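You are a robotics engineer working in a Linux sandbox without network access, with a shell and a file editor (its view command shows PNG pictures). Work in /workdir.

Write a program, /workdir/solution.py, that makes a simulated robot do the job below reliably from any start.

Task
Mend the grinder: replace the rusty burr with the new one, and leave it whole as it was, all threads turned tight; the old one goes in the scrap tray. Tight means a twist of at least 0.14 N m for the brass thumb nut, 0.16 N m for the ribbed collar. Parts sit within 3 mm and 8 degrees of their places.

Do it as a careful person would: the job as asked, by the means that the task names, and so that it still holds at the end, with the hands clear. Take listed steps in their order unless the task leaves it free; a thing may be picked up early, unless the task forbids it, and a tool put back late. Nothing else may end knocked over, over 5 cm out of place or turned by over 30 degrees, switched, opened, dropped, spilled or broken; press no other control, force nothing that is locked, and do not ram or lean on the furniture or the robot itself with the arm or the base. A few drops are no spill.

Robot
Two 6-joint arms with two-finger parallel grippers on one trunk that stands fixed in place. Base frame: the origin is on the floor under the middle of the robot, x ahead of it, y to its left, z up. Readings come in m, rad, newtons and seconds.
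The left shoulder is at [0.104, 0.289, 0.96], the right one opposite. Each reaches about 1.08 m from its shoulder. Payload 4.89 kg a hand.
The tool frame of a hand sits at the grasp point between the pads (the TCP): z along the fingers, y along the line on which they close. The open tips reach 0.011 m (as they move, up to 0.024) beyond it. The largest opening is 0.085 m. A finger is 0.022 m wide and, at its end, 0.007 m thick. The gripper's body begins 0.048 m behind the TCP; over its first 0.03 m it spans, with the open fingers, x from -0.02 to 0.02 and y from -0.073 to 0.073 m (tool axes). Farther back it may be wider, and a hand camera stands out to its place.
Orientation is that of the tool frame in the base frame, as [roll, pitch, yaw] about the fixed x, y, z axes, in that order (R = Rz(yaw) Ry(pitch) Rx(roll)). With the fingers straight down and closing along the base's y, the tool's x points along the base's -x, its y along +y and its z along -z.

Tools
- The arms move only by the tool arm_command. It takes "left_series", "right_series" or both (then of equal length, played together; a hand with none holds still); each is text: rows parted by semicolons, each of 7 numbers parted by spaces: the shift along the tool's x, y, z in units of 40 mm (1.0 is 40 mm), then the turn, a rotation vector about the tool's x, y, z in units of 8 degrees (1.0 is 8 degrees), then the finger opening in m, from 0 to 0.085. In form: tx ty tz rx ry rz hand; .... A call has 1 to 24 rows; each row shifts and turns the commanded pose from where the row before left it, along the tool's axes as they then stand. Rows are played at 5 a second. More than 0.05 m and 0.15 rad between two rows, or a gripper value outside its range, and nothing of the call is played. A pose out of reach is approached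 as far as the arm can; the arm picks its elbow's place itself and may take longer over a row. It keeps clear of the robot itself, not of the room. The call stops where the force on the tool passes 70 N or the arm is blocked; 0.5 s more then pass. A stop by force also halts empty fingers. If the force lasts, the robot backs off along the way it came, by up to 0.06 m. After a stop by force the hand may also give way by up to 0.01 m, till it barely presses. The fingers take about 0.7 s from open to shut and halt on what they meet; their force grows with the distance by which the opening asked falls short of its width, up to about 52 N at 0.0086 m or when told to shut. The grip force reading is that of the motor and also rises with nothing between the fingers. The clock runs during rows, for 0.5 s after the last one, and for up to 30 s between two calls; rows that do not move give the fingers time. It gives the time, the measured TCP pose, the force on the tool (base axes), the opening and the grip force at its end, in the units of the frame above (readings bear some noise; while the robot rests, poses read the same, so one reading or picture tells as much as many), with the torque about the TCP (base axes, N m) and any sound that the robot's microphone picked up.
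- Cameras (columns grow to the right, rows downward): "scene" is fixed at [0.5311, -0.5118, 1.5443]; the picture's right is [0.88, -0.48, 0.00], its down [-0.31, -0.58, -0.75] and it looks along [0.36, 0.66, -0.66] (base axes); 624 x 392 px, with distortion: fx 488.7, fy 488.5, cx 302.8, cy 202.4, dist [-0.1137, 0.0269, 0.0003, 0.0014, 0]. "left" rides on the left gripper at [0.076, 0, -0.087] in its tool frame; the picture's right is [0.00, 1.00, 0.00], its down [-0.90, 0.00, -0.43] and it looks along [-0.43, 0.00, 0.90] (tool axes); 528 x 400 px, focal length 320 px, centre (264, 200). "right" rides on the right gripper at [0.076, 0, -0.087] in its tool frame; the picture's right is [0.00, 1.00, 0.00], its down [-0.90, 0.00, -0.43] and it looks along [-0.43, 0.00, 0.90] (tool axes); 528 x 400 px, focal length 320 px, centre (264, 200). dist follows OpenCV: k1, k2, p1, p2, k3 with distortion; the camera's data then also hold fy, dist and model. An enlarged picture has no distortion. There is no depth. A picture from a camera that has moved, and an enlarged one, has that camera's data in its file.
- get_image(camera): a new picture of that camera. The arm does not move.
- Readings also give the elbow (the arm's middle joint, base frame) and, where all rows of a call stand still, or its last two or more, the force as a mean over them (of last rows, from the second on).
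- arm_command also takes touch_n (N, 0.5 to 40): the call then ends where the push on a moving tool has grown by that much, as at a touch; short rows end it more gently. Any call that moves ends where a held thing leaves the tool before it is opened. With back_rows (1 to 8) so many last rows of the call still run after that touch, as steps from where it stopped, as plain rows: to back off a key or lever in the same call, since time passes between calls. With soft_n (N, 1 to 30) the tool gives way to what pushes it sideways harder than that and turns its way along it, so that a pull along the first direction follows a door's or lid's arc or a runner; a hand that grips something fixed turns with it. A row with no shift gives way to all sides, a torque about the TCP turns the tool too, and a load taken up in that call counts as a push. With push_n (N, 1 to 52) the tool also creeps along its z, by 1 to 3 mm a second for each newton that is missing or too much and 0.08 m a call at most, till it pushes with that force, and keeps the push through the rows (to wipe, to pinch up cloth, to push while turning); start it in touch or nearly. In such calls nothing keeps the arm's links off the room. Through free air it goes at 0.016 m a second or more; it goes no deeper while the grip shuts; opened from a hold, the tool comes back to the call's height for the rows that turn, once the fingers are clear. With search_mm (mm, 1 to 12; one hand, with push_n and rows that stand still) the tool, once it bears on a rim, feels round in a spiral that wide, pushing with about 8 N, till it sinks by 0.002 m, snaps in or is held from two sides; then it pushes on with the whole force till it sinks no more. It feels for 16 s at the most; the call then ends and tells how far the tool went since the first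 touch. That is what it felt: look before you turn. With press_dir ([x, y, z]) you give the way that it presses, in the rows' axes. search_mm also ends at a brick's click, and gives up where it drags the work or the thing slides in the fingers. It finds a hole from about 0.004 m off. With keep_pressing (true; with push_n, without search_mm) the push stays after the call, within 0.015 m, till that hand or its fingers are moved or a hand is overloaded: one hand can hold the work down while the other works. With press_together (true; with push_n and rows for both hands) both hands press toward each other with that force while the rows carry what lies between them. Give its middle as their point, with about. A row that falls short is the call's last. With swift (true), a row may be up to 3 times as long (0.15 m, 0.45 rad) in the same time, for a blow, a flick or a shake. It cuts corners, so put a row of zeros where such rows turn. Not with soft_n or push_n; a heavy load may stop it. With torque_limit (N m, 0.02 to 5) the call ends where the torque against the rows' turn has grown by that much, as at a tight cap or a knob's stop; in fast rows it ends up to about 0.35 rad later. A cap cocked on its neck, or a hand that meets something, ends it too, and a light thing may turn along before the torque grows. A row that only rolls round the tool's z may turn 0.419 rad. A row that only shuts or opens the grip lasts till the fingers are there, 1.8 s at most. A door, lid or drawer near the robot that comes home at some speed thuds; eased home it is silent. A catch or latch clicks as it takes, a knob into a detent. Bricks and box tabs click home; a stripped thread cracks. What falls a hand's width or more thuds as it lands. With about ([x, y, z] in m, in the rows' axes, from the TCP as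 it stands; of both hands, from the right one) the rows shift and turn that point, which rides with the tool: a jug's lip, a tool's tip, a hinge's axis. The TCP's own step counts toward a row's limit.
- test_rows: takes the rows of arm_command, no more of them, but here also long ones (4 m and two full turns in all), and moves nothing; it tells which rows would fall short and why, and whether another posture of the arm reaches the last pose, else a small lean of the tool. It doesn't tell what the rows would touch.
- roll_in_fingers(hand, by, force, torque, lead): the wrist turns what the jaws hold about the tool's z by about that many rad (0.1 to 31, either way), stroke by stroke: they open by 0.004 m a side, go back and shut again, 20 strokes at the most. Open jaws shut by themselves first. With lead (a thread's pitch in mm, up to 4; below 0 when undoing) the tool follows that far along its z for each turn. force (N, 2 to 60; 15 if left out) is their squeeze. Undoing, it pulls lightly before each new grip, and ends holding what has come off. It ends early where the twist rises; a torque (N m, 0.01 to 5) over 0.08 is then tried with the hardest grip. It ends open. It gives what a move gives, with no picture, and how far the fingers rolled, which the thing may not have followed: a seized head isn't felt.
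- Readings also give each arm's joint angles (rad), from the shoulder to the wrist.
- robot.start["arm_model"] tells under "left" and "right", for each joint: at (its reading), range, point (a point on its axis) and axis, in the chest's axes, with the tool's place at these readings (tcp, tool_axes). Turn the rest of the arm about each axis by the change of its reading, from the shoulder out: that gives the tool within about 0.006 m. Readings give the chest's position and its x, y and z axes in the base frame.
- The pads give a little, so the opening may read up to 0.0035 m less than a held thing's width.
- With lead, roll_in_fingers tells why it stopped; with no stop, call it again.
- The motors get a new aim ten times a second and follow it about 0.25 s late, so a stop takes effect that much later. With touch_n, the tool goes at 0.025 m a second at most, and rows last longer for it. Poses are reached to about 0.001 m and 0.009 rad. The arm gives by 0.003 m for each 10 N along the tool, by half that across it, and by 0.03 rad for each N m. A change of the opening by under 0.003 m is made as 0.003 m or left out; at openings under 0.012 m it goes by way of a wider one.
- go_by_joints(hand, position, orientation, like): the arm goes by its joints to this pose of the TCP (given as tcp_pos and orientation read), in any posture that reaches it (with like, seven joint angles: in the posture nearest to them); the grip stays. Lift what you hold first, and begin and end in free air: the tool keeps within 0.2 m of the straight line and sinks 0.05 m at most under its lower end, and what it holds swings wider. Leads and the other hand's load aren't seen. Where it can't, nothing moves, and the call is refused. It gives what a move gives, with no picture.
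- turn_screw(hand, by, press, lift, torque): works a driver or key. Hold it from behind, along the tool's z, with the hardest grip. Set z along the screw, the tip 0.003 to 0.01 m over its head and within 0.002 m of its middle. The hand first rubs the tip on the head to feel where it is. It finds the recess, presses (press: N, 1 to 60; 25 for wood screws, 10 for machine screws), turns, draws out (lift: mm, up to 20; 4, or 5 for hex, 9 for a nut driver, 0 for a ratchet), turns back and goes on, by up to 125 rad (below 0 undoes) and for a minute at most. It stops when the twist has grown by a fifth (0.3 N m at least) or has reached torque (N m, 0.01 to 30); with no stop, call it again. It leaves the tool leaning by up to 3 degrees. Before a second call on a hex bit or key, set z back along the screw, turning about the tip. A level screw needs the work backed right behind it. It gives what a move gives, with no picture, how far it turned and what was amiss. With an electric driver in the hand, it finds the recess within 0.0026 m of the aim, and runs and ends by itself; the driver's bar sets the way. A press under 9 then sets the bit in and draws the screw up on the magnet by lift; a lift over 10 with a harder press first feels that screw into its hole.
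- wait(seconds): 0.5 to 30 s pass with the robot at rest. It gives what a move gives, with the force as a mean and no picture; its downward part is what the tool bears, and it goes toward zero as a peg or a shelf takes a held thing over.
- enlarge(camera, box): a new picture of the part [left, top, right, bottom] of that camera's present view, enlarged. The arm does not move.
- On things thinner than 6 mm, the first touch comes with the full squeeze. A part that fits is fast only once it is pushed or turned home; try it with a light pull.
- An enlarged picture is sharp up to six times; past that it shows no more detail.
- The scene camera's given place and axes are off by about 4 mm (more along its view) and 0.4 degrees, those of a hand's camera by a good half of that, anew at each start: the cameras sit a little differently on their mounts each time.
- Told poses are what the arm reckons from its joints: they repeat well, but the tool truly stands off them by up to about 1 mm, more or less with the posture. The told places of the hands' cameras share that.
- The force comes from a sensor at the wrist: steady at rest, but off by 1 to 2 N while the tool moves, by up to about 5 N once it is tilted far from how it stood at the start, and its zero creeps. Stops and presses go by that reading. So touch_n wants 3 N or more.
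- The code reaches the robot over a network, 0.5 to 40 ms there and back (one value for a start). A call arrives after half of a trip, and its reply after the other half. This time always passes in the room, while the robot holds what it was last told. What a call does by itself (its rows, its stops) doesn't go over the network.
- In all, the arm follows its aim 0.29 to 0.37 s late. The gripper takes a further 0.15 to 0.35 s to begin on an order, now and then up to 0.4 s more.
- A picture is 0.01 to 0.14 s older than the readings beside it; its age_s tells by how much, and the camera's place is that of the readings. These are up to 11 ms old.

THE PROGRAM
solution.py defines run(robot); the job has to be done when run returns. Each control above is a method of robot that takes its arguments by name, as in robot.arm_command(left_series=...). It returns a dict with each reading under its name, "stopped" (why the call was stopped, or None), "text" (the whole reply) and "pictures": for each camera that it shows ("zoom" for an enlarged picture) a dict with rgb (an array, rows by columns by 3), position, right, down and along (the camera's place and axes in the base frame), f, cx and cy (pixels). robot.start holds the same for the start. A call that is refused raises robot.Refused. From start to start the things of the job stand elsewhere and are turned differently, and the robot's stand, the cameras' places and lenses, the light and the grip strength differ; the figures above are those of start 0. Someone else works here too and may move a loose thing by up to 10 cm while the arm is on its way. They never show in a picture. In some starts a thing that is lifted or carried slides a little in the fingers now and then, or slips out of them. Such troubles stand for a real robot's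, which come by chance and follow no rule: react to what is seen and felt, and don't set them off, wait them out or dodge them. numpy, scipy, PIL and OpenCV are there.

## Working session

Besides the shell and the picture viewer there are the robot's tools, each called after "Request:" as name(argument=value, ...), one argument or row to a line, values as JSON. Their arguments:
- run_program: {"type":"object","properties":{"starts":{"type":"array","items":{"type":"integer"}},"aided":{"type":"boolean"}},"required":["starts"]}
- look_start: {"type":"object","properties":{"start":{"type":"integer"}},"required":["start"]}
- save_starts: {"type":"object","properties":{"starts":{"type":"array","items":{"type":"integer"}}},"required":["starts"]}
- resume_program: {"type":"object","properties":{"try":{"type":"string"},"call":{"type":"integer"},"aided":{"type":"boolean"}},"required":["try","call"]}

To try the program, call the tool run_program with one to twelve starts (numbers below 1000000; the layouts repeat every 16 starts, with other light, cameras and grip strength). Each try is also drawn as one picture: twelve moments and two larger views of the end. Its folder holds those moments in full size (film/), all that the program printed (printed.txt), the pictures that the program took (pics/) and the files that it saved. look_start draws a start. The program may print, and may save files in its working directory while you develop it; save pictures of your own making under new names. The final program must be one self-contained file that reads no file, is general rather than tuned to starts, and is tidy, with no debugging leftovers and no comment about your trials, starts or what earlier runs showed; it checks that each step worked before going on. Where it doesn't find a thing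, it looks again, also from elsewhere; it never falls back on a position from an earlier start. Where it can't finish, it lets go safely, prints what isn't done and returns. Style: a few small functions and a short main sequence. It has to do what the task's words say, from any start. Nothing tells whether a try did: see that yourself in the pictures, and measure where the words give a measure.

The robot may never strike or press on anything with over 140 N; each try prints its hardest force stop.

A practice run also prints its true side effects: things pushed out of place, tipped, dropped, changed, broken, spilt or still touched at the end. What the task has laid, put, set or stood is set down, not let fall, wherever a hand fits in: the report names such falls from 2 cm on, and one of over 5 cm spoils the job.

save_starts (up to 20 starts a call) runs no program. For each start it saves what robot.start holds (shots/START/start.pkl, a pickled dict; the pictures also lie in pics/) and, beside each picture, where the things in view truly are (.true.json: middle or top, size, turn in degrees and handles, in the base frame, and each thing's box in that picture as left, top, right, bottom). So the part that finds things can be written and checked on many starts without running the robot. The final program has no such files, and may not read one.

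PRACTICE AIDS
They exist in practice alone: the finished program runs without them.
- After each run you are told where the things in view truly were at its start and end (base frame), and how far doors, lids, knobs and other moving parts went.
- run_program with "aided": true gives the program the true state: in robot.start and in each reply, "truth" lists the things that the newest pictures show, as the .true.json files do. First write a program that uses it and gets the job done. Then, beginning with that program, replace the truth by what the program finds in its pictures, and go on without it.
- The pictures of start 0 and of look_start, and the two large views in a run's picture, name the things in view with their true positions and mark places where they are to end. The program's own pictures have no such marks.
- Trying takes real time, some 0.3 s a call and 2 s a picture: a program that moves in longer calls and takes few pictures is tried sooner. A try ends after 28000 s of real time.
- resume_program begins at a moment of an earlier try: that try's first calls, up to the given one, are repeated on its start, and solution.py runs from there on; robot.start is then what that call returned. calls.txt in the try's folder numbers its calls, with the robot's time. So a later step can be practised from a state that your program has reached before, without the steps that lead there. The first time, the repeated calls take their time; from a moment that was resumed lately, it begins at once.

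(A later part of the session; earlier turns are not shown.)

Request:
run_program(
  starts=[112,113,114,115,123,125,130,133,135,136,140,142],
)

```text
start 112: the program ran to its end; ended at 993 s after 289 calls; force stops 0; side effects: none; picture: runs/049_start112/film.png
truly, at the start (base frame, m): coffee grinder middle [0.891, 0.194, 0.808], turned -70.0 degrees; new burr middle [0.739, -0.005, 0.755], turned -120.0 degrees; bean hopper middle [0.896, 0.196, 0.899], turned -70.0 degrees; hopper lid middle [0.896, 0.196, 0.941], turned -70.0 degrees; ribbed collar middle [0.896, 0.196, 0.857], turned -70.0 degrees; scrap top [0.878, -0.025, 0.744], turned -46.0 degrees; yellow carton middle [0.715, -0.195, 0.749], turned -86.0 degrees; green tape roll middle [0.797, -0.195, 0.749], turned -90.0 degrees; yellow plug middle [0.836, 0.515, 0.746], turned -90.0 degrees; yellow plug middle [0.836, 0.555, 0.746], turned -90.0 degrees
truly, at the end (base frame, m): coffee grinder middle [0.891, 0.194, 0.808], turned -71.0 degrees; bean hopper middle [0.895, 0.196, 0.899], turned -71.0 degrees; hopper lid middle [0.895, 0.195, 0.941], turned -69.0 degrees; ribbed collar middle [0.896, 0.196, 0.858], turned -66.0 degrees; rusty burr middle [0.875, -0.023, 0.759], turned -46.0 degrees; scrap top [0.878, -0.025, 0.744], turned -46.0 degrees
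truly, parts that move: spares box lid flap turns from 90 (shut) to 0 (open) degrees: 0 at the start, 0 to 0 on the way, 0 at the end; spares box left lid wing turns from 90 (shut) to 0 (open) degrees: 0 at the start, 0 to 0 on the way, 0 at the end; spares box lid turns from 90 (shut) to 0 (open) degrees: 0 at the start, 0 to 0 on the way, 0 at the end; spares box right lid wing turns from 90 (shut) to 0 (open) degrees: 0 at the start, 0 to 0 on the way, 0 at the end
The grinder is mended.

start 113: the program ran to its end; ended at 966 s after 288 calls; force stops 0; side effects: none; picture: runs/049_start113/film.png
truly, at the start (base frame, m): coffee grinder middle [0.848, 0.271, 0.808], turned -83.0 degrees; new burr middle [0.803, 0.032, 0.755], turned 155.0 degrees; bean hopper middle [0.853, 0.271, 0.899], turned -83.0 degrees; hopper lid middle [0.853, 0.271, 0.941], turned -83.0 degrees; ribbed collar middle [0.853, 0.271, 0.857], turned -83.0 degrees; scrap top [0.913, 0.081, 0.744], turned -109.0 degrees
truly, at the end (base frame, m): coffee grinder middle [0.848, 0.271, 0.808], turned -83.0 degrees; bean hopper middle [0.853, 0.271, 0.899], turned -84.0 degrees; hopper lid middle [0.853, 0.271, 0.941], turned -84.0 degrees; ribbed collar middle [0.853, 0.271, 0.858], turned -81.0 degrees; rusty burr middle [0.911, 0.082, 0.759], turned -110.0 degrees; scrap top [0.913, 0.081, 0.744], turned -109.0 degrees
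truly, parts that move: spares box lid flap turns from 90 (shut) to 0 (open) degrees: 0 at the start, 0 to 0 on the way, 0 at the end; spares box lid turns from 90 (shut) to 0 (open) degrees: 0 at the start, 0 to 0 on the way, 0 at the end; spares box left lid wing turns from 90 (shut) to 0 (open) degrees: 0 at the start, 0 to 0 on the way, 0 at the end; spares box right lid wing turns from 90 (shut) to 0 (open) degrees: 0 at the start, 0 to 0 on the way, 0 at the end
The grinder is mended.

start 114: the program ran to its end; ended at 972 s after 288 calls; force stops 0; side effects: none; picture: runs/049_start114/film.png
truly, at the start (base frame, m): coffee grinder middle [0.798, 0.004, 0.808], turned -94.0 degrees; new burr middle [0.957, -0.079, 0.755], turned 21.0 degrees; bean hopper middle [0.803, 0.004, 0.899], turned -94.0 degrees; hopper lid middle [0.803, 0.004, 0.941], turned -94.0 degrees; ribbed collar middle [0.803, 0.004, 0.857], turned -94.0 degrees; scrap top [0.94, -0.2, 0.744], turned -90.0 degrees
truly, at the end (base frame, m): coffee grinder middle [0.798, 0.004, 0.808], turned -94.0 degrees; bean hopper middle [0.802, 0.004, 0.899], turned -97.0 degrees; hopper lid middle [0.801, 0.004, 0.941], turned -95.0 degrees; ribbed collar middle [0.803, 0.004, 0.858], turned -93.0 degrees; rusty burr middle [0.937, -0.2, 0.759], turned -90.0 degrees; scrap top [0.94, -0.2, 0.744], turned -90.0 degrees
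truly, parts that move: spares box lid flap turns from 90 (shut) to 0 (open) degrees: 0 at the start, 0 to 0 on the way, 0 at the end; spares box left lid wing turns from 90 (shut) to 0 (open) degrees: 0 at the start, 0 to 0 on the way, 0 at the end; spares box lid turns from 90 (shut) to 0 (open) degrees: 0 at the start, 0 to 0 on the way, 0 at the end; spares box right lid wing turns from 90 (shut) to 0 (open) degrees: 0 at the start, 0 to 0 on the way, 0 at the end
The grinder is mended.

start 115: the program ran to its end; ended at 949 s after 288 calls; force stops 0; side effects: none; picture: runs/049_start115/film.png
truly, at the start (base frame, m): coffee grinder middle [0.646, 0.035, 0.808], turned -115.0 degrees; new burr middle [0.785, 0.119, 0.755], turned 25.0 degrees; bean hopper middle [0.651, 0.032, 0.899], turned -115.0 degrees; hopper lid middle [0.651, 0.032, 0.941], turned -115.0 degrees; ribbed collar middle [0.651, 0.032, 0.857], turned -115.0 degrees; scrap top [0.79, -0.15, 0.744], turned -90.0 degrees
truly, at the end (base frame, m): coffee grinder middle [0.646, 0.034, 0.808], turned -115.0 degrees; bean hopper middle [0.65, 0.033, 0.899], turned -117.0 degrees; hopper lid middle [0.65, 0.033, 0.941], turned -116.0 degrees; ribbed collar middle [0.651, 0.032, 0.858], turned -114.0 degrees; rusty burr middle [0.79, -0.15, 0.759], turned -135.0 degrees; scrap top [0.79, -0.15, 0.744], turned -90.0 degrees
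truly, parts that move: spares box lid flap turns from 90 (shut) to 0 (open) degrees: 0 at the start, 0 to 0 on the way, 0 at the end; spares box left lid wing turns from 90 (shut) to 0 (open) degrees: 0 at the start, 0 to 0 on the way, 0 at the end; spares box lid turns from 90 (shut) to 0 (open) degrees: 0 at the start, 0 to 0 on the way, 0 at the end; spares box right lid wing turns from 90 (shut) to 0 (open) degrees: 0 at the start, 0 to 0 on the way, 0 at the end
The grinder is mended.

start 123: the program ran to its end; ended at 958 s after 310 calls; force stops 0; side effects: none; picture: runs/049_start123/film.png
truly, at the start (base frame, m): coffee grinder middle [0.754, 0.138, 0.808], turned -70.0 degrees; new burr middle [0.702, 0.014, 0.755], turned 65.0 degrees; bean hopper middle [0.759, 0.139, 0.899], turned -70.0 degrees; hopper lid middle [0.759, 0.139, 0.941], turned -70.0 degrees; ribbed collar middle [0.759, 0.139, 0.857], turned -70.0 degrees; scrap top [0.79, -0.05, 0.744], turned -90.0 degrees; yellow carton middle [0.615, -0.195, 0.749], turned -86.0 degrees; green tape roll middle [0.697, -0.195, 0.749], turned -90.0 degrees; orange carton middle [0.775, -0.195, 0.749], turned -96.0 degrees; spares box lid flap middle [0.73, -0.315, 0.741], turned to 0.0 degrees (shut 90.0, open 0.0); spares box left lid wing middle [0.629, -0.407, 0.741], turned to 0.0 degrees (shut 90.0, open 0.0); white connector strip middle [0.845, -0.195, 0.748], turned -82.0 degrees; spares box lid middle [0.73, -0.411, 0.741], turned to 0.0 degrees (shut 90.0, open 0.0); scrap tray middle [0.79, -0.05, 0.751], turned -90.0 degrees; spares box right lid wing middle [0.83, -0.408, 0.741], turned to 0.0 degrees (shut 90.0, open 0.0)
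truly, at the end (base frame, m): coffee grinder middle [0.754, 0.138, 0.808], turned -71.0 degrees; bean hopper middle [0.758, 0.14, 0.899], turned -69.0 degrees; hopper lid middle [0.757, 0.14, 0.941], turned -72.0 degrees; ribbed collar middle [0.759, 0.139, 0.857], turned -71.0 degrees; rusty burr middle [0.789, -0.049, 0.759], turned -90.0 degrees; scrap top [0.79, -0.05, 0.744], turned -90.0 degrees
truly, parts that move: spares box lid flap turns from 90 (shut) to 0 (open) degrees: 0 at the start, 0 to 0 on the way, 0 at the end; spares box left lid wing turns from 90 (shut) to 0 (open) degrees: 0 at the start, 0 to 0 on the way, 0 at the end; spares box lid turns from 90 (shut) to 0 (open) degrees: 0 at the start, 0 to 0 on the way, 0 at the end; spares box right lid wing turns from 90 (shut) to 0 (open) degrees: 0 at the start, 0 to 0 on the way, 0 at the end
the fingers did not close on the lid
The grinder is mended.

start 125: the program ran to its end; ended at 952 s after 291 calls; force stops 0; side effects: none; picture: runs/049_start125/film.png
truly, at the start (base frame, m): coffee grinder middle [0.851, 0.075, 0.808], turned -87.0 degrees; new burr middle [0.686, -0.175, 0.755], turned 118.0 degrees; bean hopper middle [0.856, 0.076, 0.899], turned -87.0 degrees; hopper lid middle [0.856, 0.076, 0.941], turned -87.0 degrees; ribbed collar middle [0.856, 0.076, 0.857], turned -87.0 degrees; scrap top [0.657, 0.075, 0.744], turned 162.0 degrees; yellow carton middle [0.615, -0.245, 0.749], turned -86.0 degrees
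truly, at the end (base frame, m): coffee grinder middle [0.851, 0.075, 0.808], turned -87.0 degrees; bean hopper middle [0.856, 0.076, 0.899], turned -88.0 degrees; hopper lid middle [0.856, 0.077, 0.941], turned -87.0 degrees; ribbed collar middle [0.856, 0.076, 0.858], turned -85.0 degrees; rusty burr middle [0.655, 0.075, 0.759], turned -109.0 degrees; scrap top [0.657, 0.075, 0.744], turned 162.0 degrees
truly, parts that move: spares box lid flap turns from 90 (shut) to 0 (open) degrees: 0 at the start, 0 to 0 on the way, 0 at the end; spares box lid turns from 90 (shut) to 0 (open) degrees: 0 at the start, 0 to 0 on the way, 0 at the end; spares box left lid wing turns from 90 (shut) to 0 (open) degrees: 0 at the start, 0 to 0 on the way, 0 at the end; spares box right lid wing turns from 90 (shut) to 0 (open) degrees: 0 at the start, 0 to 0 on the way, 0 at the end; spares box back wall turns from 90 (shut) to 0 (open) degrees: -0 at the start, -0 to -0 on the way, -0 at the end
The grinder is mended.

start 130: the program ran to its end; ended at 1005 s after 329 calls; force stops 0; side effects: none; picture: runs/049_start130/film.png
truly, at the start (base frame, m): coffee grinder middle [0.798, 0.004, 0.808], turned -94.0 degrees; new burr middle [0.957, -0.079, 0.755], turned 21.0 degrees; bean hopper middle [0.803, 0.004, 0.899], turned -94.0 degrees; hopper lid middle [0.803, 0.004, 0.941], turned -94.0 degrees; ribbed collar middle [0.803, 0.004, 0.857], turned -94.0 degrees; scrap top [0.94, -0.2, 0.744], turned -90.0 degrees
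truly, at the end (base frame, m): coffee grinder middle [0.798, 0.004, 0.808], turned -94.0 degrees; bean hopper middle [0.802, 0.003, 0.899], turned -96.0 degrees; hopper lid middle [0.802, 0.003, 0.941], turned -92.0 degrees; ribbed collar middle [0.803, 0.004, 0.858], turned -89.0 degrees; rusty burr middle [0.936, -0.202, 0.759], turned -90.0 degrees; scrap top [0.94, -0.2, 0.744], turned -90.0 degrees
truly, parts that move: spares box lid flap turns from 90 (shut) to 0 (open) degrees: 0 at the start, 0 to 0 on the way, 0 at the end; spares box left lid wing turns from 90 (shut) to 0 (open) degrees: 0 at the start, 0 to 0 on the way, 0 at the end; spares box lid turns from 90 (shut) to 0 (open) degrees: 0 at the start, 0 to 0 on the way, 0 at the end; spares box right lid wing turns from 90 (shut) to 0 (open) degrees: 0 at the start, 0 to 0 on the way, 0 at the end
something is in the way of the lid
something is in the way of the lid
something is in the way of the lid
something is in the way of the lid
The grinder is mended.

start 133: the program ran to its end; ended at 962 s after 289 calls; force stops 0; side effects: none; picture: runs/049_start133/film.png
truly, at the start (base frame, m): coffee grinder middle [0.813, 0.127, 0.808], turned -120.0 degrees; new burr middle [0.894, -0.015, 0.755], turned 9.0 degrees; bean hopper middle [0.817, 0.124, 0.899], turned -120.0 degrees; hopper lid middle [0.817, 0.124, 0.941], turned -120.0 degrees; ribbed collar middle [0.817, 0.124, 0.857], turned -120.0 degrees; scrap top [0.808, -0.121, 0.744], turned 104.0 degrees
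truly, at the end (base frame, m): coffee grinder middle [0.813, 0.127, 0.808], turned -120.0 degrees; bean hopper middle [0.817, 0.123, 0.899], turned -118.0 degrees; hopper lid middle [0.818, 0.123, 0.941], turned -120.0 degrees; ribbed collar middle [0.817, 0.124, 0.858], turned -118.0 degrees; rusty burr middle [0.806, -0.12, 0.759], turned -122.0 degrees; scrap top [0.808, -0.121, 0.744], turned 104.0 degrees
truly, parts that move: spares box lid flap turns from 90 (shut) to 0 (open) degrees: 0 at the start, 0 to 0 on the way, 0 at the end; spares box left lid wing turns from 90 (shut) to 0 (open) degrees: 0 at the start, 0 to 0 on the way, 0 at the end; spares box lid turns from 90 (shut) to 0 (open) degrees: 0 at the start, 0 to 0 on the way, 0 at the end; spares box right lid wing turns from 90 (shut) to 0 (open) degrees: 0 at the start, 0 to 0 on the way, 0 at the end
The grinder is mended.

start 135: the program ran to its end; ended at 982 s after 288 calls; force stops 0; side effects: none; picture: runs/049_start135/film.png
truly, at the start (base frame, m): coffee grinder middle [0.823, 0.256, 0.808], turned -112.0 degrees; new burr middle [0.63, -0.073, 0.755], turned 139.0 degrees; bean hopper middle [0.828, 0.254, 0.899], turned -112.0 degrees; hopper lid middle [0.828, 0.254, 0.941], turned -112.0 degrees; ribbed collar middle [0.828, 0.254, 0.857], turned -112.0 degrees; scrap top [0.722, -0.004, 0.744], turned -92.0 degrees; yellow carton middle [0.665, -0.145, 0.749], turned -86.0 degrees; yellow plug middle [0.786, 0.565, 0.746], turned -90.0 degrees; yellow plug middle [0.786, 0.605, 0.746], turned -90.0 degrees; purple plug middle [0.786, 0.64, 0.746], turned -90.0 degrees; green tape roll middle [0.747, -0.145, 0.749], turned -90.0 degrees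; purple plug middle [0.786, 0.68, 0.746], turned -90.0 degrees; scrap tray middle [0.722, -0.004, 0.751], turned -92.0 degrees
truly, at the end (base frame, m): coffee grinder middle [0.823, 0.256, 0.808], turned -112.0 degrees; bean hopper middle [0.828, 0.254, 0.899], turned -115.0 degrees; hopper lid middle [0.828, 0.254, 0.941], turned -112.0 degrees; ribbed collar middle [0.828, 0.254, 0.858], turned -110.0 degrees; rusty burr middle [0.72, -0.004, 0.759], turned -137.0 degrees; scrap top [0.722, -0.004, 0.744], turned -92.0 degrees
truly, parts that move: spares box lid flap turns from 90 (shut) to 0 (open) degrees: 0 at the start, 0 to 0 on the way, 0 at the end; spares box left lid wing turns from 90 (shut) to 0 (open) degrees: 0 at the start, 0 to 0 on the way, 0 at the end; spares box lid turns from 90 (shut) to 0 (open) degrees: 0 at the start, 0 to 0 on the way, 0 at the end; spares box right lid wing turns from 90 (shut) to 0 (open) degrees: 0 at the start, 0 to 0 on the way, 0 at the end; spares box left back ear turns from 90 (shut) to 0 (open) degrees: 0 at the start, 0 to 0 on the way, 0 at the end
The grinder is mended.

start 136: the program ran to its end; ended at 1035 s after 328 calls; force stops 0; side effects: none; picture: runs/049_start136/film.png
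truly, at the start (base frame, m): coffee grinder middle [0.909, 0.181, 0.808], turned -139.0 degrees; new burr middle [0.765, 0.08, 0.755], turned 9.0 degrees; bean hopper middle [0.912, 0.177, 0.899], turned -139.0 degrees; hopper lid middle [0.912, 0.177, 0.941], turned -139.0 degrees; ribbed collar middle [0.912, 0.177, 0.857], turned -139.0 degrees; scrap top [0.864, -0.084, 0.744], turned -152.0 degrees
truly, at the end (base frame, m): coffee grinder middle [0.909, 0.181, 0.808], turned -139.0 degrees; bean hopper middle [0.912, 0.178, 0.899], turned -139.0 degrees; hopper lid middle [0.912, 0.178, 0.941], turned -140.0 degrees; ribbed collar middle [0.912, 0.177, 0.857], turned 79.0 degrees; rusty burr middle [0.864, -0.081, 0.759], turned -152.0 degrees; scrap top [0.864, -0.084, 0.744], turned -152.0 degrees
truly, parts that move: spares box lid flap turns from 90 (shut) to 0 (open) degrees: 0 at the start, 0 to 0 on the way, 0 at the end; spares box left lid wing turns from 90 (shut) to 0 (open) degrees: 0 at the start, 0 to 0 on the way, 0 at the end; spares box lid turns from 90 (shut) to 0 (open) degrees: 0 at the start, 0 to 0 on the way, 0 at the end; spares box right lid wing turns from 90 (shut) to 0 (open) degrees: 0 at the start, 0 to 0 on the way, 0 at the end
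the ring burr slipped out of the fingers
The grinder is mended.

start 140: the program ran to its end; ended at 939 s after 290 calls; force stops 0; side effects: none; picture: runs/049_start140/film.png
truly, at the start (base frame, m): coffee grinder middle [0.804, 0.194, 0.808], turned -100.0 degrees; new burr middle [0.715, -0.043, 0.755], turned -92.0 degrees; bean hopper middle [0.809, 0.193, 0.899], turned -100.0 degrees; hopper lid middle [0.809, 0.193, 0.941], turned -100.0 degrees; ribbed collar middle [0.809, 0.193, 0.857], turned -100.0 degrees; scrap top [0.854, -0.055, 0.744], turned 177.0 degrees; yellow carton middle [0.715, -0.195, 0.749], turned -86.0 degrees
truly, at the end (base frame, m): coffee grinder middle [0.804, 0.194, 0.808], turned -100.0 degrees; bean hopper middle [0.809, 0.193, 0.899], turned -99.0 degrees; hopper lid middle [0.809, 0.194, 0.941], turned -101.0 degrees; ribbed collar middle [0.809, 0.193, 0.858], turned -98.0 degrees; rusty burr middle [0.852, -0.055, 0.759], turned -93.0 degrees; scrap top [0.854, -0.055, 0.744], turned 177.0 degrees
truly, parts that move: spares box lid flap turns from 90 (shut) to 0 (open) degrees: 0 at the start, 0 to 0 on the way, 0 at the end; spares box left lid wing turns from 90 (shut) to 0 (open) degrees: 0 at the start, 0 to 0 on the way, 0 at the end; spares box lid turns from 90 (shut) to 0 (open) degrees: 0 at the start, 0 to 0 on the way, 0 at the end; spares box right lid wing turns from 90 (shut) to 0 (open) degrees: 0 at the start, 0 to 0 on the way, 0 at the end
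The grinder is mended.

start 142: the program ran to its end; ended at 975 s after 285 calls; force stops 0; side effects: none; picture: runs/049_start142/film.png
truly, at the start (base frame, m): coffee grinder middle [0.891, 0.253, 0.808], turned -34.0 degrees; new burr middle [0.769, 0.205, 0.755], turned -162.0 degrees; bean hopper middle [0.893, 0.258, 0.899], turned -34.0 degrees; hopper lid middle [0.893, 0.258, 0.941], turned -34.0 degrees; ribbed collar middle [0.893, 0.258, 0.857], turned -34.0 degrees; scrap top [0.89, 0.0, 0.744], turned -90.0 degrees; yellow carton middle [0.715, -0.145, 0.749], turned -86.0 degrees
truly, at the end (base frame, m): coffee grinder middle [0.891, 0.254, 0.808], turned -33.0 degrees; bean hopper middle [0.893, 0.259, 0.899], turned -34.0 degrees; hopper lid middle [0.893, 0.258, 0.941], turned -34.0 degrees; ribbed collar middle [0.894, 0.258, 0.858], turned -32.0 degrees; rusty burr middle [0.887, 0.001, 0.759], turned -44.0 degrees; scrap top [0.89, 0.0, 0.744], turned -90.0 degrees
truly, parts that move: spares box lid flap turns from 90 (shut) to 0 (open) degrees: 0 at the start, 0 to 0 on the way, 0 at the end; spares box right lid wing turns from 90 (shut) to 0 (open) degrees: 0 at the start, 0 to 0 on the way, 0 at the end; spares box lid turns from 90 (shut) to 0 (open) degrees: 0 at the start, 0 to 0 on the way, 0 at the end
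the ring burr slipped out of the fingers
The grinder is mended.
```

```bash
cd /workdir; cmp solution.py dev/main.py && cmp solution.py dev/main_049.py && echo same; wc -l solution.py; ls runs | tail -30; ls runs/049_start130; cat runs/049_start130/printed.txt
```

```text
same
1264 solution.py
047_start17
047_start18
047_start19
047_start21
047_start22
047_start7
048_start100
048_start101
048_start102
048_start103
048_start104
048_start105
048_start106
048_start107
048_start108
048_start109
048_start110
048_start111
049_start112
049_start113
049_start114
049_start115
049_start123
049_start125
049_start130
049_start133
049_start135
049_start136
049_start140
049_start142
calls.txt
film
film.png
pics
printed.txt
solution.py
something is in the way of the lid
something is in the way of the lid
something is in the way of the lid
something is in the way of the lid
The grinder is mended.
```

```bash
cd /workdir; sed -n 1,420p solution.py
```

```text
"""Mends the coffee grinder: strips it to its shaft, swaps the burr and builds it up again.

Poses are 4x4 matrices in the base frame. A part's pose lies in the middle of its top face.
"""
import itertools
from dataclasses import dataclass
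from functools import partial

import cv2
import numpy as np
from numpy.linalg import inv, norm
from scipy.spatial.transform import Rotation

TABLE = 0.74            # height of the bench top
BODY_TOP = 0.098        # the grinder's housing, over the bench
STUD_TOP = 0.136        # the tip of its shaft, over the bench
TRAY_FLOOR = 0.004
TRAY_SIZE = np.array([0.130, 0.104])
WOOD = (0.335, -0.06, -0.275)   # the tint of the side table, against that of the green bench
WIDE_OPEN = 0.085
NEAR = 0.91             # from a shoulder: so far out the fingers can still point straight down
FAR = 1.02              # from a shoulder: a part that lies farther off is fetched by the other hand
TRIES, SEARCHES = 10, 3     # for one step
ASKEW, TOPPLED, UPSIDE_DOWN = 0.15, 0.7, 2.3    # slants of a part from which it counts as such


class Mishap(Exception):
    """A step went wrong, and may be tried again."""


class Lost(Mishap):
    """A thing was not found, wherever it was looked for."""


# ---------------------------------------------------------------- geometry

def frame(shift=(0, 0, 0), turn=(0, 0, 0)):
    pose = np.eye(4)
    pose[:3, :3], pose[:3, 3] = Rotation.from_rotvec(turn).as_matrix(), shift
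    return pose


def upright(place, yaw=0.0):
    return frame(place, (0, 0, yaw))


def downward(yaw, tilt):
    """The tool with its fingers down and its camera behind them, leaning toward yaw by tilt."""
    return frame(turn=(0, 0, yaw)) @ frame(turn=(0, np.pi - tilt, 0))


def raised(pose, by):
    return frame((0, 0, by)) @ pose


def apply(pose, points):
    return points @ pose[:3, :3].T + pose[:3, 3]


def heading(pose):
    return np.arctan2(-pose[0, 1], pose[1, 1])


def slant(pose):
    return np.arccos(np.clip(pose[2, 2], -1, 1))


def wrap(angle):
    return (angle + np.pi) % (2 * np.pi) - np.pi


def circle(radius, centre=(0, 0, 0), count=60):
    """Outlines are arrays of short strokes, each a pair of points."""
    angles = np.arange(count)[:, None] * 2 * np.pi / count + [0, 0.001]
    return centre + radius * np.stack([np.cos(angles), np.sin(angles), 0 * angles], -1)


def line(start, end, count=10):
    shares = np.linspace(0, 1, count)[:, None, None] + [[0], [0.001]]
    return start + shares * np.subtract(end, start)


def repeated(outline, times):
    return np.vstack([apply(upright((0, 0, 0), 2 * np.pi * k / times), outline) for k in range(times)])


# ---------------------------------------------------------------- the things

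@dataclass(eq=False)
class Part:
    name: str
    outline: np.ndarray         # the round edges of its top face
    others: np.ndarray          # the edges of its foot and of its lugs
    profile: np.ndarray         # radius and height of its side, from the top face down
    seat: float                 # its top face over the bench, when fitted
    width: float = 0.0          # between the pads
    depth: float = 0.0          # of the fingertips under its top face
    aside: float = 0.0          # of the grip from its axis
    ways: int = 1               # in how many turned positions it may be fitted
    key: np.ndarray = None      # the edges that show how it is turned
    lugs: float = 0.0           # how much wider it is across its lugs
    rests: tuple = (0, 90, 180)     # the slants at which it may lie on the bench, in degrees
    props: tuple = (20, 40, 160)    # and those at which it may lean on something
    hues: tuple = ((0.6, 0.68), (2.0, 1.5))     # the least and the most of (red / blue, green / red)
    pitch: float = 0.0          # of its thread
    travel: float = 0.0         # from the thread's start to its seat
    twist: float = 0.0          # what counts as tight, N m
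    tight: bool = False
    measured: bool = False      # whether seat is as the camera saw it before the part came off
    fallen: bool = False        # and not properly set down since
    ever_fell: bool = False
    pose: np.ndarray = None
    span: float = 0.0           # between the pads, in the hold planned for it
    tilt: float = 0.0           # at which it is to be set down

    def __post_init__(self):
        self.radius, self.height = abs(self.profile).max(0)
        self.middle = np.array([0, 0, -self.height / 2])
        self.size, self.brown = np.hypot(self.radius, self.height / 2), self.hues[0][0] > 1
        self.flip = frame(2 * self.middle, (0, np.pi, 0))

    def opening(self):
        return self.span + (0.014 if self.fallen else 0.022)

    def resting(self, place, yaw, tilt=0.0):
        """Its pose as it rests on place, tipped toward yaw by tilt."""
        lift = ((self.profile - self.middle[1:]) @ (np.sin(tilt), -np.cos(tilt))).max()
        return raised(upright(place, yaw), lift) @ frame(turn=(0, tilt, 0)) @ frame(-self.middle)

    def ground(self, pose):
        """The place on which it rests at this pose."""
        return apply(pose, self.middle) - apply(self.resting((0, 0, 0), 0, slant(pose)), self.middle)

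    def may_rest(self, pose):
        return abs(slant(pose) - np.radians(self.rests)).min() < 0.3

    def silhouette(self, eye):
        """The edges that show from a point in the part's frame, evenly thinned out."""
        x, y, z = eye
        strokes, toward, grazings = [self.outline, self.others], upright((0, 0, 0), np.arctan2(y, x)), []
        for (r0, z0), (r1, z1) in zip(self.profile, self.profile[1:]):
            grazings.append((r0 - (z - z0) * (r1 - r0) / (z0 - z1)) / max(np.hypot(x, y), 1e-6))
            corner, side = circle(r0, (0, 0, z0)), line((r0, 0, z0), (r1, 0, z1), int(18 * (z0 - z1) / self.radius) + 2)
            strokes.append(apply(toward, corner[np.sum(corner[:, 0, :1] / r0 > grazings[-2:], axis=1) == 1]))
            for turn in np.arccos(grazings[-1]) * np.array([1, -1]) if abs(grazings[-1]) < 1 else ():
                strokes.append(apply(toward @ upright((0, 0, 0), turn), side))
        strokes = np.vstack(strokes)
        rays = strokes[:, :1] + (eye - strokes[:, :1]) * np.linspace(0.003, 2 * self.size, 16)[:, None] / norm(eye)
        solid = np.interp(-rays[..., 2], -self.profile[:, 1], self.profile[:, 0], left=0, right=0)
        strokes = strokes[np.all(norm(rays[..., :2], axis=2) > solid - 0.0005, axis=1)]
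        cells = np.round(strokes[:, 0] @ np.linalg.svd([eye])[2][1:].T * 15 / self.size)
        return strokes[np.unique(cells, axis=0, return_index=True)[1]]


def shape(top, foot, *profile):
    """A round part's edges and profile, from radii and depths in mm."""
    profile = np.array(profile) * (0.001, -0.001)
    return [np.vstack([circle(0.001 * radius, (0, 0, level), 60 if radius > 5 else 30) for radius in radii])
            for radii, level in ((top, 0), (foot, profile[-1, 1]))] + [profile]


def make_parts():
    """The bare neck, the stack on it from the bottom up, and the new burr."""
    hole = repeated(line((0.00442, -0.0035, 0), (0.00442, 0.0035, 0)), 4)
    corners = [(0.0208, -0.004, -0.011), (0.024, -0.004, -0.011), (0.024, 0.004, -0.011), (0.0208, 0.004, -0.011)]
    lug = np.vstack([line(a, b, 5) for a, b in zip(corners, corners[1:])])
    cone = shape([8.8], [13.5], (8.8, 0), (8.8, 13), (13.2, 25), (13.5, 30))
    burr = dict(seat=0.125, width=0.017, depth=0.013, ways=4, key=hole, rests=(0, 101, 180), props=(20, 40, 65, 85))
    neck = Part('neck', *shape([23.6, 21.8], [25], (25, 0), (25, 11)), 0.1088)
    nut = Part('thumb nut', *shape([10.5, 3.3], [10.5, 4.4], (10.5, 0), (10.5, 14)), 0.139,
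               width=0.0205, depth=0.012, hues=((2, 0.54), (20, 1.1)), pitch=0.001, travel=0.0064, twist=0.14)
    ring = Part('ring burr', *shape([20.4, 15.3], [19.5, 15.3], (20.4, 0), (20.4, 24), (19.5, 25)), 0.120,
                width=0.039, depth=0.008, ways=2, key=lug, lugs=0.009, rests=(0, 90, 108, 180))
    ribs = [line(corner, np.subtract(corner, (0, 0, 0.0064)), 5) for corner in corners[1:3]]
    ring.others = np.vstack([ring.others, repeated(np.vstack([lug, lug - (0, 0, 0.0064), *ribs]), 2)])
    collar = Part('collar', *shape([28.7, 22.3], [28.7, 25.9], (28.7, 0), (28.7, 37)), 0.1364,
                  width=0.056, depth=0.022, pitch=0.002, travel=0.005, twist=0.16)
    collar.outline[60:] -= (0, 0, 0.0014)       # its bore is chamfered
    hopper = Part('hopper', *shape([41.8, 38.8], [21.5, 17.6], (41.8, 0), (41.8, 30), (21.5, 56), (21.5, 70)), 0.194,
                  width=0.005, depth=0.025, aside=0.040, hues=((1.4, 0.62), (2.7, 1.05)), rests=(0, 63, 180))
    lid = Part('lid', *shape([42.9], [42.9], (42.9, 0), (42.9, 8.5)), 0.1955,
               width=0.023, depth=-0.003, rests=(0,), props=(12, 25, 40))
    old_burr = Part('rusty burr', *cone, hues=((1.7, 0.46), (4.8, 0.75)), **burr)
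    return neck, old_burr, nut, ring, collar, hopper, lid, Part('new burr', *cone, **burr)


HOUSING = np.array([0.115, 0.150])
SIDES = np.array([(1, 0), (-1, 0), (0, 1), (0, -1)])
BUTTON = (0, -0.048, BODY_TOP)      # in the grinder's frame, which lies on its axis, at the bench
# The edges of the wide open fingers, in the tool frame.
FINGERTIPS = np.vstack([line(np.multiply(a, (1, side, 1)), np.multiply(b, (1, side, 1)))
                        for side in (1, -1) for a, b in (
                            ((0.0097, 0.0445, 0.0092), (0.0097, 0.048, 0.0092)),
                            ((-0.006, 0.0427, 0.011), (0.007, 0.0427, 0.011)),
                            ((-0.011, 0.0427, 0.004), (-0.011, 0.0427, -0.008)),
                            ((0.011, 0.0491, 0.007), (0.011, 0.0491, 0.001)))])
# Views from above: how far ahead and aside of the grinder they aim, and the tool's yaw and tilt.
OVERLOOKS = ((-0.1, -0.05, 0, 0.2), (0.04, 0, 0, 0), (-0.03, -0.2, 0.3, 0.2), (0, 0.12, -0.6, 0.2))
TURNS = (0, 0.6, -0.6, 1.2, -1.2)       # by which a part may be turned as it is put aside
BITES = (0.002, 0.004, 0.006)           # how far the fingertips may overlap the end of a toppled part
RIGHTING = 1.25         # a part that is turned by this much settles on its next face
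LEANS = np.arange(-10, 11) * 0.09       # the tilts of the tool at which a part may be gripped
WRIST = np.array([0, 0, -0.242])        # in the tool frame, as is the camera's nominal pose
CAMERA = frame((0.076, 0, -0.087), (0, -0.4438, 0)) @ frame(turn=(0, 0, np.pi / 2))


# ---------------------------------------------------------------- pictures

def sample(image, pixels):
    pixels = pixels.astype(np.float32) - 0.5
    return cv2.remap(image, pixels[..., 0], pixels[..., 1], cv2.INTER_LINEAR, borderValue=(np.nan,) * 3)


def edge_field(image, blur):
    """Per pixel, the direction across an edge as a doubled angle; near zero where there is none."""
    down, right = np.nan_to_num(np.gradient(cv2.GaussianBlur(image, (0, 0), blur), axis=(0, 1)))
    field = ((right + 1j * down) ** 2).sum(2) / ((right ** 2 + down ** 2).sum(2) + (1.6 / blur) ** 2)
    return np.dstack([field.real, field.imag]).astype(np.float32)


def unshaded(colours):
    """Colours in which shadows and gleams count for little."""
    logs = np.log(colours + 8)
    return 40 * (logs - 0.7 * logs.mean(-1, keepdims=True))


def crossing(strokes):
    """What edge_field holds where an edge runs along these flat strokes."""
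    along = (strokes[..., 1, :2] - strokes[..., 0, :2]) @ [1, 1j]
    doubled = -(along / abs(along)) ** 2
    return np.stack([doubled.real, doubled.imag], -1)


def match(field, strokes):
    """Per pixel of an edge_field, how well flat strokes laid round it (in pixels) agree with the edges."""
    half = int(abs(strokes[..., :2]).max()) + 2
    kernel = np.zeros((2 * half + 1, 2 * half + 1, 2), np.float32)
    columns, rows = np.round(strokes[:, 0, :2].T).astype(int) + half
    np.add.at(kernel, (rows, columns), crossing(strokes) / len(strokes))
    return sum(cv2.filter2D(field[..., k], -1, kernel[..., k], borderType=cv2.BORDER_CONSTANT) for k in (0, 1))


def summits(score, least):
    return (score == cv2.dilate(score, np.ones((9, 9)))) & (score > least)


class View:
    """A picture, with the pose of the camera that took it."""

    def __init__(self, picture, camera):
        self.camera, self.focal = camera, picture['f']
        self.centre = np.array([picture['cx'], picture['cy']])
        self.rgb = cv2.GaussianBlur(picture['rgb'].astype(np.float32), (0, 0), 1.0)

    def pixel(self, points):
        seen = apply(inv(self.camera), points)
        return self.centre + self.focal * seen[..., :2] / seen[..., 2:]

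    def scale(self, pose):
        """Pixels per metre at this pose."""
        return self.focal / norm(pose[:3, 3] - self.camera[:3, 3])

    def grid(self, centre, half, cell):
        """A level grid of points round centre, and their colours."""
        steps = np.arange(-round(half / cell), round(half / cell) + 1) * cell
        points = centre + np.stack(np.broadcast_arrays(steps[None], steps[:, None], 0), -1)
        return points, sample(self.rgb, self.pixel(points))

    def search(self, outline, centre, spread):
        """The likely places of a level, round outline within spread of centre, the best first."""
        cell = np.clip(spread / 40, 0.0003, 0.0008)
        points, colours = self.grid(centre, spread + abs(outline[..., :2]).max() + 4 * cell, cell)
        score = match(edge_field(colours, 0.8), outline / cell)
        peaks = summits(score, 0.3)
        return points[peaks][np.argsort(-score[peaks])[:30]]

    def rummage(self, part, guess, spread):
        """Scores and poses of a part within spread of guess, the best first."""
        place, eye, cell = part.ground(guess), self.camera[:3, 3], max(part.size / 20, spread / 200)
        centre = place + (0, 0, part.radius)
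        points, colours = self.grid(centre, spread + 1.2 * part.size, cell)
        field, found = edge_field(2 * unshaded(colours), 0.9), []

        def agreement(pose):
            rays = apply(pose, part.silhouette(apply(inv(pose), eye))) - eye
            return match(field, (eye - centre + rays * (centre - eye)[2] / rays[..., 2:]) / cell) * len(rays) ** 0.3

        for tilt, side in itertools.product(np.radians(part.rests + part.props), (0, np.pi)):
            yaws = heading(guess) + side + np.linspace(-1.5, 1.5, int(15 * np.sin(tilt)) + 1)
            poses = [part.resting(place, yaw, tilt) for yaw in yaws]
            scores = np.array([agreement(pose) for pose in poses])
            found += [(scores[:, i, j].max(), frame(points[i, j] - centre) @ poses[scores[:, i, j].argmax()])
                      for i, j in np.argwhere(summits(scores.max(0), 0.7))]
        return sorted(found, key=lambda option: -option[0])

    def sweep(self, outline, pose, spans):
        """The best of a grid of poses: so far each way along and about the axes of this one."""
        step, lever = 0.0006, norm(outline, axis=2).max()
        counts = 2 * np.ceil(np.multiply(spans, [1, 1, 1, lever, lever, lever]) / step).astype(int) + 1
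        grid = np.array(list(itertools.product(*(np.linspace(-s, s, n) for s, n in zip(spans, counts)))))
        turned = np.einsum('gij,nkj->gnki', Rotation.from_rotvec(grid[:, 3:]).as_matrix(), outline)
        strokes = self.pixel(apply(pose, turned + grid[:, None, None, :3]))
        field = edge_field(self.rgb, max(0.5, 0.4 * step * self.scale(pose)))
        score = np.nan_to_num(sample(field, strokes[:, :, 0]) * crossing(strokes)).sum(2).mean(1)
        return pose @ frame(*np.split(grid[score.argmax()], 2))

    def edges(self, strokes, reach):
        """For each stroke: the nearest strong edge within reach (pixels), its normal and its contrast."""
        pixels = self.pixel(strokes)
        along = pixels[:, 1] - pixels[:, 0]
        along /= norm(along, axis=1, keepdims=True)
        normal, steps = along[:, ::-1] * [1, -1], np.arange(-int(reach) - 3, int(reach) + 4)
        across = pixels[:, :1] + normal[:, None] * steps[:, None]
        profile = sum(sample(self.rgb, across + k * along[:, None]) for k in (-2, 0, 2)) / 3
        slope = np.nan_to_num(norm(profile[:, 2:] - profile[:, :-2], axis=2))
        left, middle, right, steps = slope[:, :-2], slope[:, 1:-1], slope[:, 2:], steps[2:-2]
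        peaks = middle * (middle >= np.maximum(left, right))
        best = np.arange(len(strokes)), (peaks * np.exp(-0.5 * (steps / reach) ** 2)).argmax(1)
        between = 0.5 * (left - right)[best] / np.minimum((left + right - 2 * middle)[best], -1e-6)
        return pixels[:, 0] + normal * (steps[best[1]] + between.clip(-1, 1))[:, None], normal, peaks[best]

    def fit(self, outline, pose, slack, within=0.001):
        """Snaps an outline to the edges, with this slack along and about its axes.

        Gives the pose and the share of the outline that lies on an edge.
        """
        change, scale, stiffness = np.zeros(6), self.scale(pose), np.maximum(slack, 1e-5) ** -2.0

        def misses(change):
            placed = apply(pose @ frame(*np.split(change, 2)), outline[:, 0])
            return ((self.pixel(placed) - found) * normal).sum(1) / scale

        for reach in within * np.array([1, 0.7, 0.5]):
            found, normal, contrast = self.edges(apply(pose @ frame(*np.split(change, 2)), outline), reach * scale)
            for width in reach / np.array([2, 3, 4]):
                miss = misses(change)
                slopes = np.array([misses(change + nudge) - miss for nudge in 1e-5 * np.eye(6)]) / 1e-5
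                weights = (np.minimum(contrast / 5, 1) / (1 + (miss / width) ** 2) / 0.0003) ** 2
                change -= np.linalg.solve(slopes * weights @ slopes.T + np.diag(stiffness),
                                          slopes @ (weights * miss) + stiffness * change)
        near = max(0.0002, 0.5 / scale, 0.005 * np.ptp(outline[..., 0]))
        return pose @ frame(*np.split(change, 2)), np.mean((abs(misses(change)) < near) & (contrast > 2))

    def shows(self, part, guess):
        """The pose of the part if it is about at guess, else None."""
        starts = [guess] + [upright(place, heading(guess)) for rise in (0, -0.002, 0.002)
                            for place in self.search(part.outline, raised(guess, rise)[:3, 3], 0.01)[:1]]
        fits = [self.fit(part.outline, start, (0.005, 0.005, 0.005, 0.05, 0.05, 0)) for start in starts]
        pose, share = next(fit for fit in fits if fit[1] > max(share for _, share in fits) - 0.03)
        if part.key is not None:
            x, y, _ = apply(inv(pose), self.camera[:3, 3])
            pose = self.sweep(part.key, pose @ upright((0, 0, 0), np.arctan2(y, x)), (0, 0, 0, 0, 0, np.pi / part.ways))
            pose, share = self.fit(np.vstack([part.outline, part.key]), pose, (0.005, 0.005, 0.005, 0.05, 0.05, 0.1))
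        face = apply(pose, 0.95 * part.outline[None, :60, 0])
        red, _, blue = np.median(np.nan_to_num(sample(self.rgb, self.pixel(face)))[0], axis=0)
        near = norm((pose - guess)[:3, 3]) < 0.015
        return pose if near and share > 0.6 and (red > 1.4 * blue) == part.brown else None

    def snap(self, part, pose):
        """As fit, for the whole of a part that lies anyhow."""
        for stage, within in enumerate(np.clip(part.size / np.array([4, 8, 16, 64]), 0.001, 0.006)):
            if stage == 2 and part.lugs:        # they may point anywhere
                pose = self.sweep(part.others[120:], pose, (0, 0, 0, 0, 0, np.pi / 2))
            outline = part.silhouette(apply(inv(pose), self.camera[:3, 3]))
            pose, share = self.fit(outline, pose, (0.005, 0.005, 0.005, 0.1, 0.1, 0.05), within)
        return pose, share

    def is_reversed(self, part, pose, doubt):
        """Whether a part that seems to be at pose fits the picture better end for end."""
        return self.snap(part, pose @ part.flip)[1] > self.snap(part, pose)[1] + doubt

    def contrast(self, part, pose):
        """The share of the part's contour at this pose that has its colour inside and another one outside."""
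        middle, outline = self.pixel(apply(pose, part.middle)), part.silhouette(apply(inv(pose), self.camera[:3, 3]))
        rays = self.pixel(apply(pose, outline[:, 0])) - middle
        sectors = np.round(np.arctan2(*rays.T) * 12 / np.pi) % 24
        rim = np.array([max(rays[sectors == sector], key=norm) for sector in np.unique(sectors)])
        inner, outer = sample(self.rgb, middle + np.multiply.outer((0.85, 1.15), rim))
        red, green, blue = np.median(np.nan_to_num(inner), axis=0) + 0.1
        hue = np.array([red / blue, green / red])
        return all(hue == hue.clip(*part.hues)) * np.mean(norm(unshaded(inner) - unshaded(outer), axis=1) > 3)

    def tumbled(self, part, guess, spread, may_be):
        """The pose of the part if it lies anyhow within spread of guess and where it may be, else None."""
        def fitted(starts):
            fits = [(score, *self.snap(part, pose)) for score, pose in starts]
            fits = [(score, pose, share, self.contrast(part, pose)) for score, pose, share in fits if may_be(pose)]
            return sorted(fits, key=lambda fit: -fit[0] * fit[2] * fit[3])

        starts = list(itertools.islice((start for start in self.rummage(part, guess, spread) if may_be(start[1])), 30))
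        fits = fitted(starts + [(score, guess) for score, _ in starts[:1]])
        nudges = [frame(part.middle, turn) @ frame(-part.middle) for turn in circle(0.15, count=4)[:, 0]]
        fits += fitted((score, pose @ nudge) for score, pose, _, _ in fits[:3] for nudge in nudges)
        least = (0.57 if spread > 0.05 else 0.64) - 4 * part.size
        fits = [(score * share, pose) for score, pose, share, contrast in fits
                if share > max(least, 0.9 - contrast / 2)]
        if not fits:
            return None
        _, pose = max(fits, key=lambda fit: fit[0])
        if part.may_rest(pose @ part.flip) and self.is_reversed(part, pose, 0.1):
            pose = pose @ part.flip
        ray, above = pose[:3, 3] - self.camera[:3, 3], part.ground(pose)[2] - TABLE
        return frame(-ray * above / ray[2]) @ pose if above < 0.015 else pose


def find_grinder(picture):
    """Roughly where the grinder stands: the largest red patch in a picture of the scene camera."""
    red, green, blue = np.moveaxis(cv2.GaussianBlur(picture['rgb'].astype(np.float32), (0, 0), 1.0), 2, 0)
    mask = cv2.morphologyEx(np.uint8(red > 2 * np.maximum(green, blue) + 8), cv2.MORPH_OPEN, np.ones((3, 3)))
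    count, _, stats, middles = cv2.connectedComponentsWithStats(mask)
    if count < 2 or stats[1:, cv2.CC_STAT_AREA].max() < 400:
        return None
    lens = np.array([[picture['f'], 0, picture['cx']], [0, picture.get('fy', picture['f']), picture['cy']], [0, 0, 1]])
    middle = middles[1 + stats[1:, cv2.CC_STAT_AREA].argmax()]
    x, y = cv2.undistortPoints(middle[None, None], lens, picture.get('dist')).ravel()
    ray = x * picture['right'] + y * picture['down'] + picture['along']
    place = picture['position'] + ray * (TABLE + 0.7 * BODY_TOP - picture['position'][2]) / ray[2]
    return upright((*place[:2], TABLE), -np.pi / 2)
```

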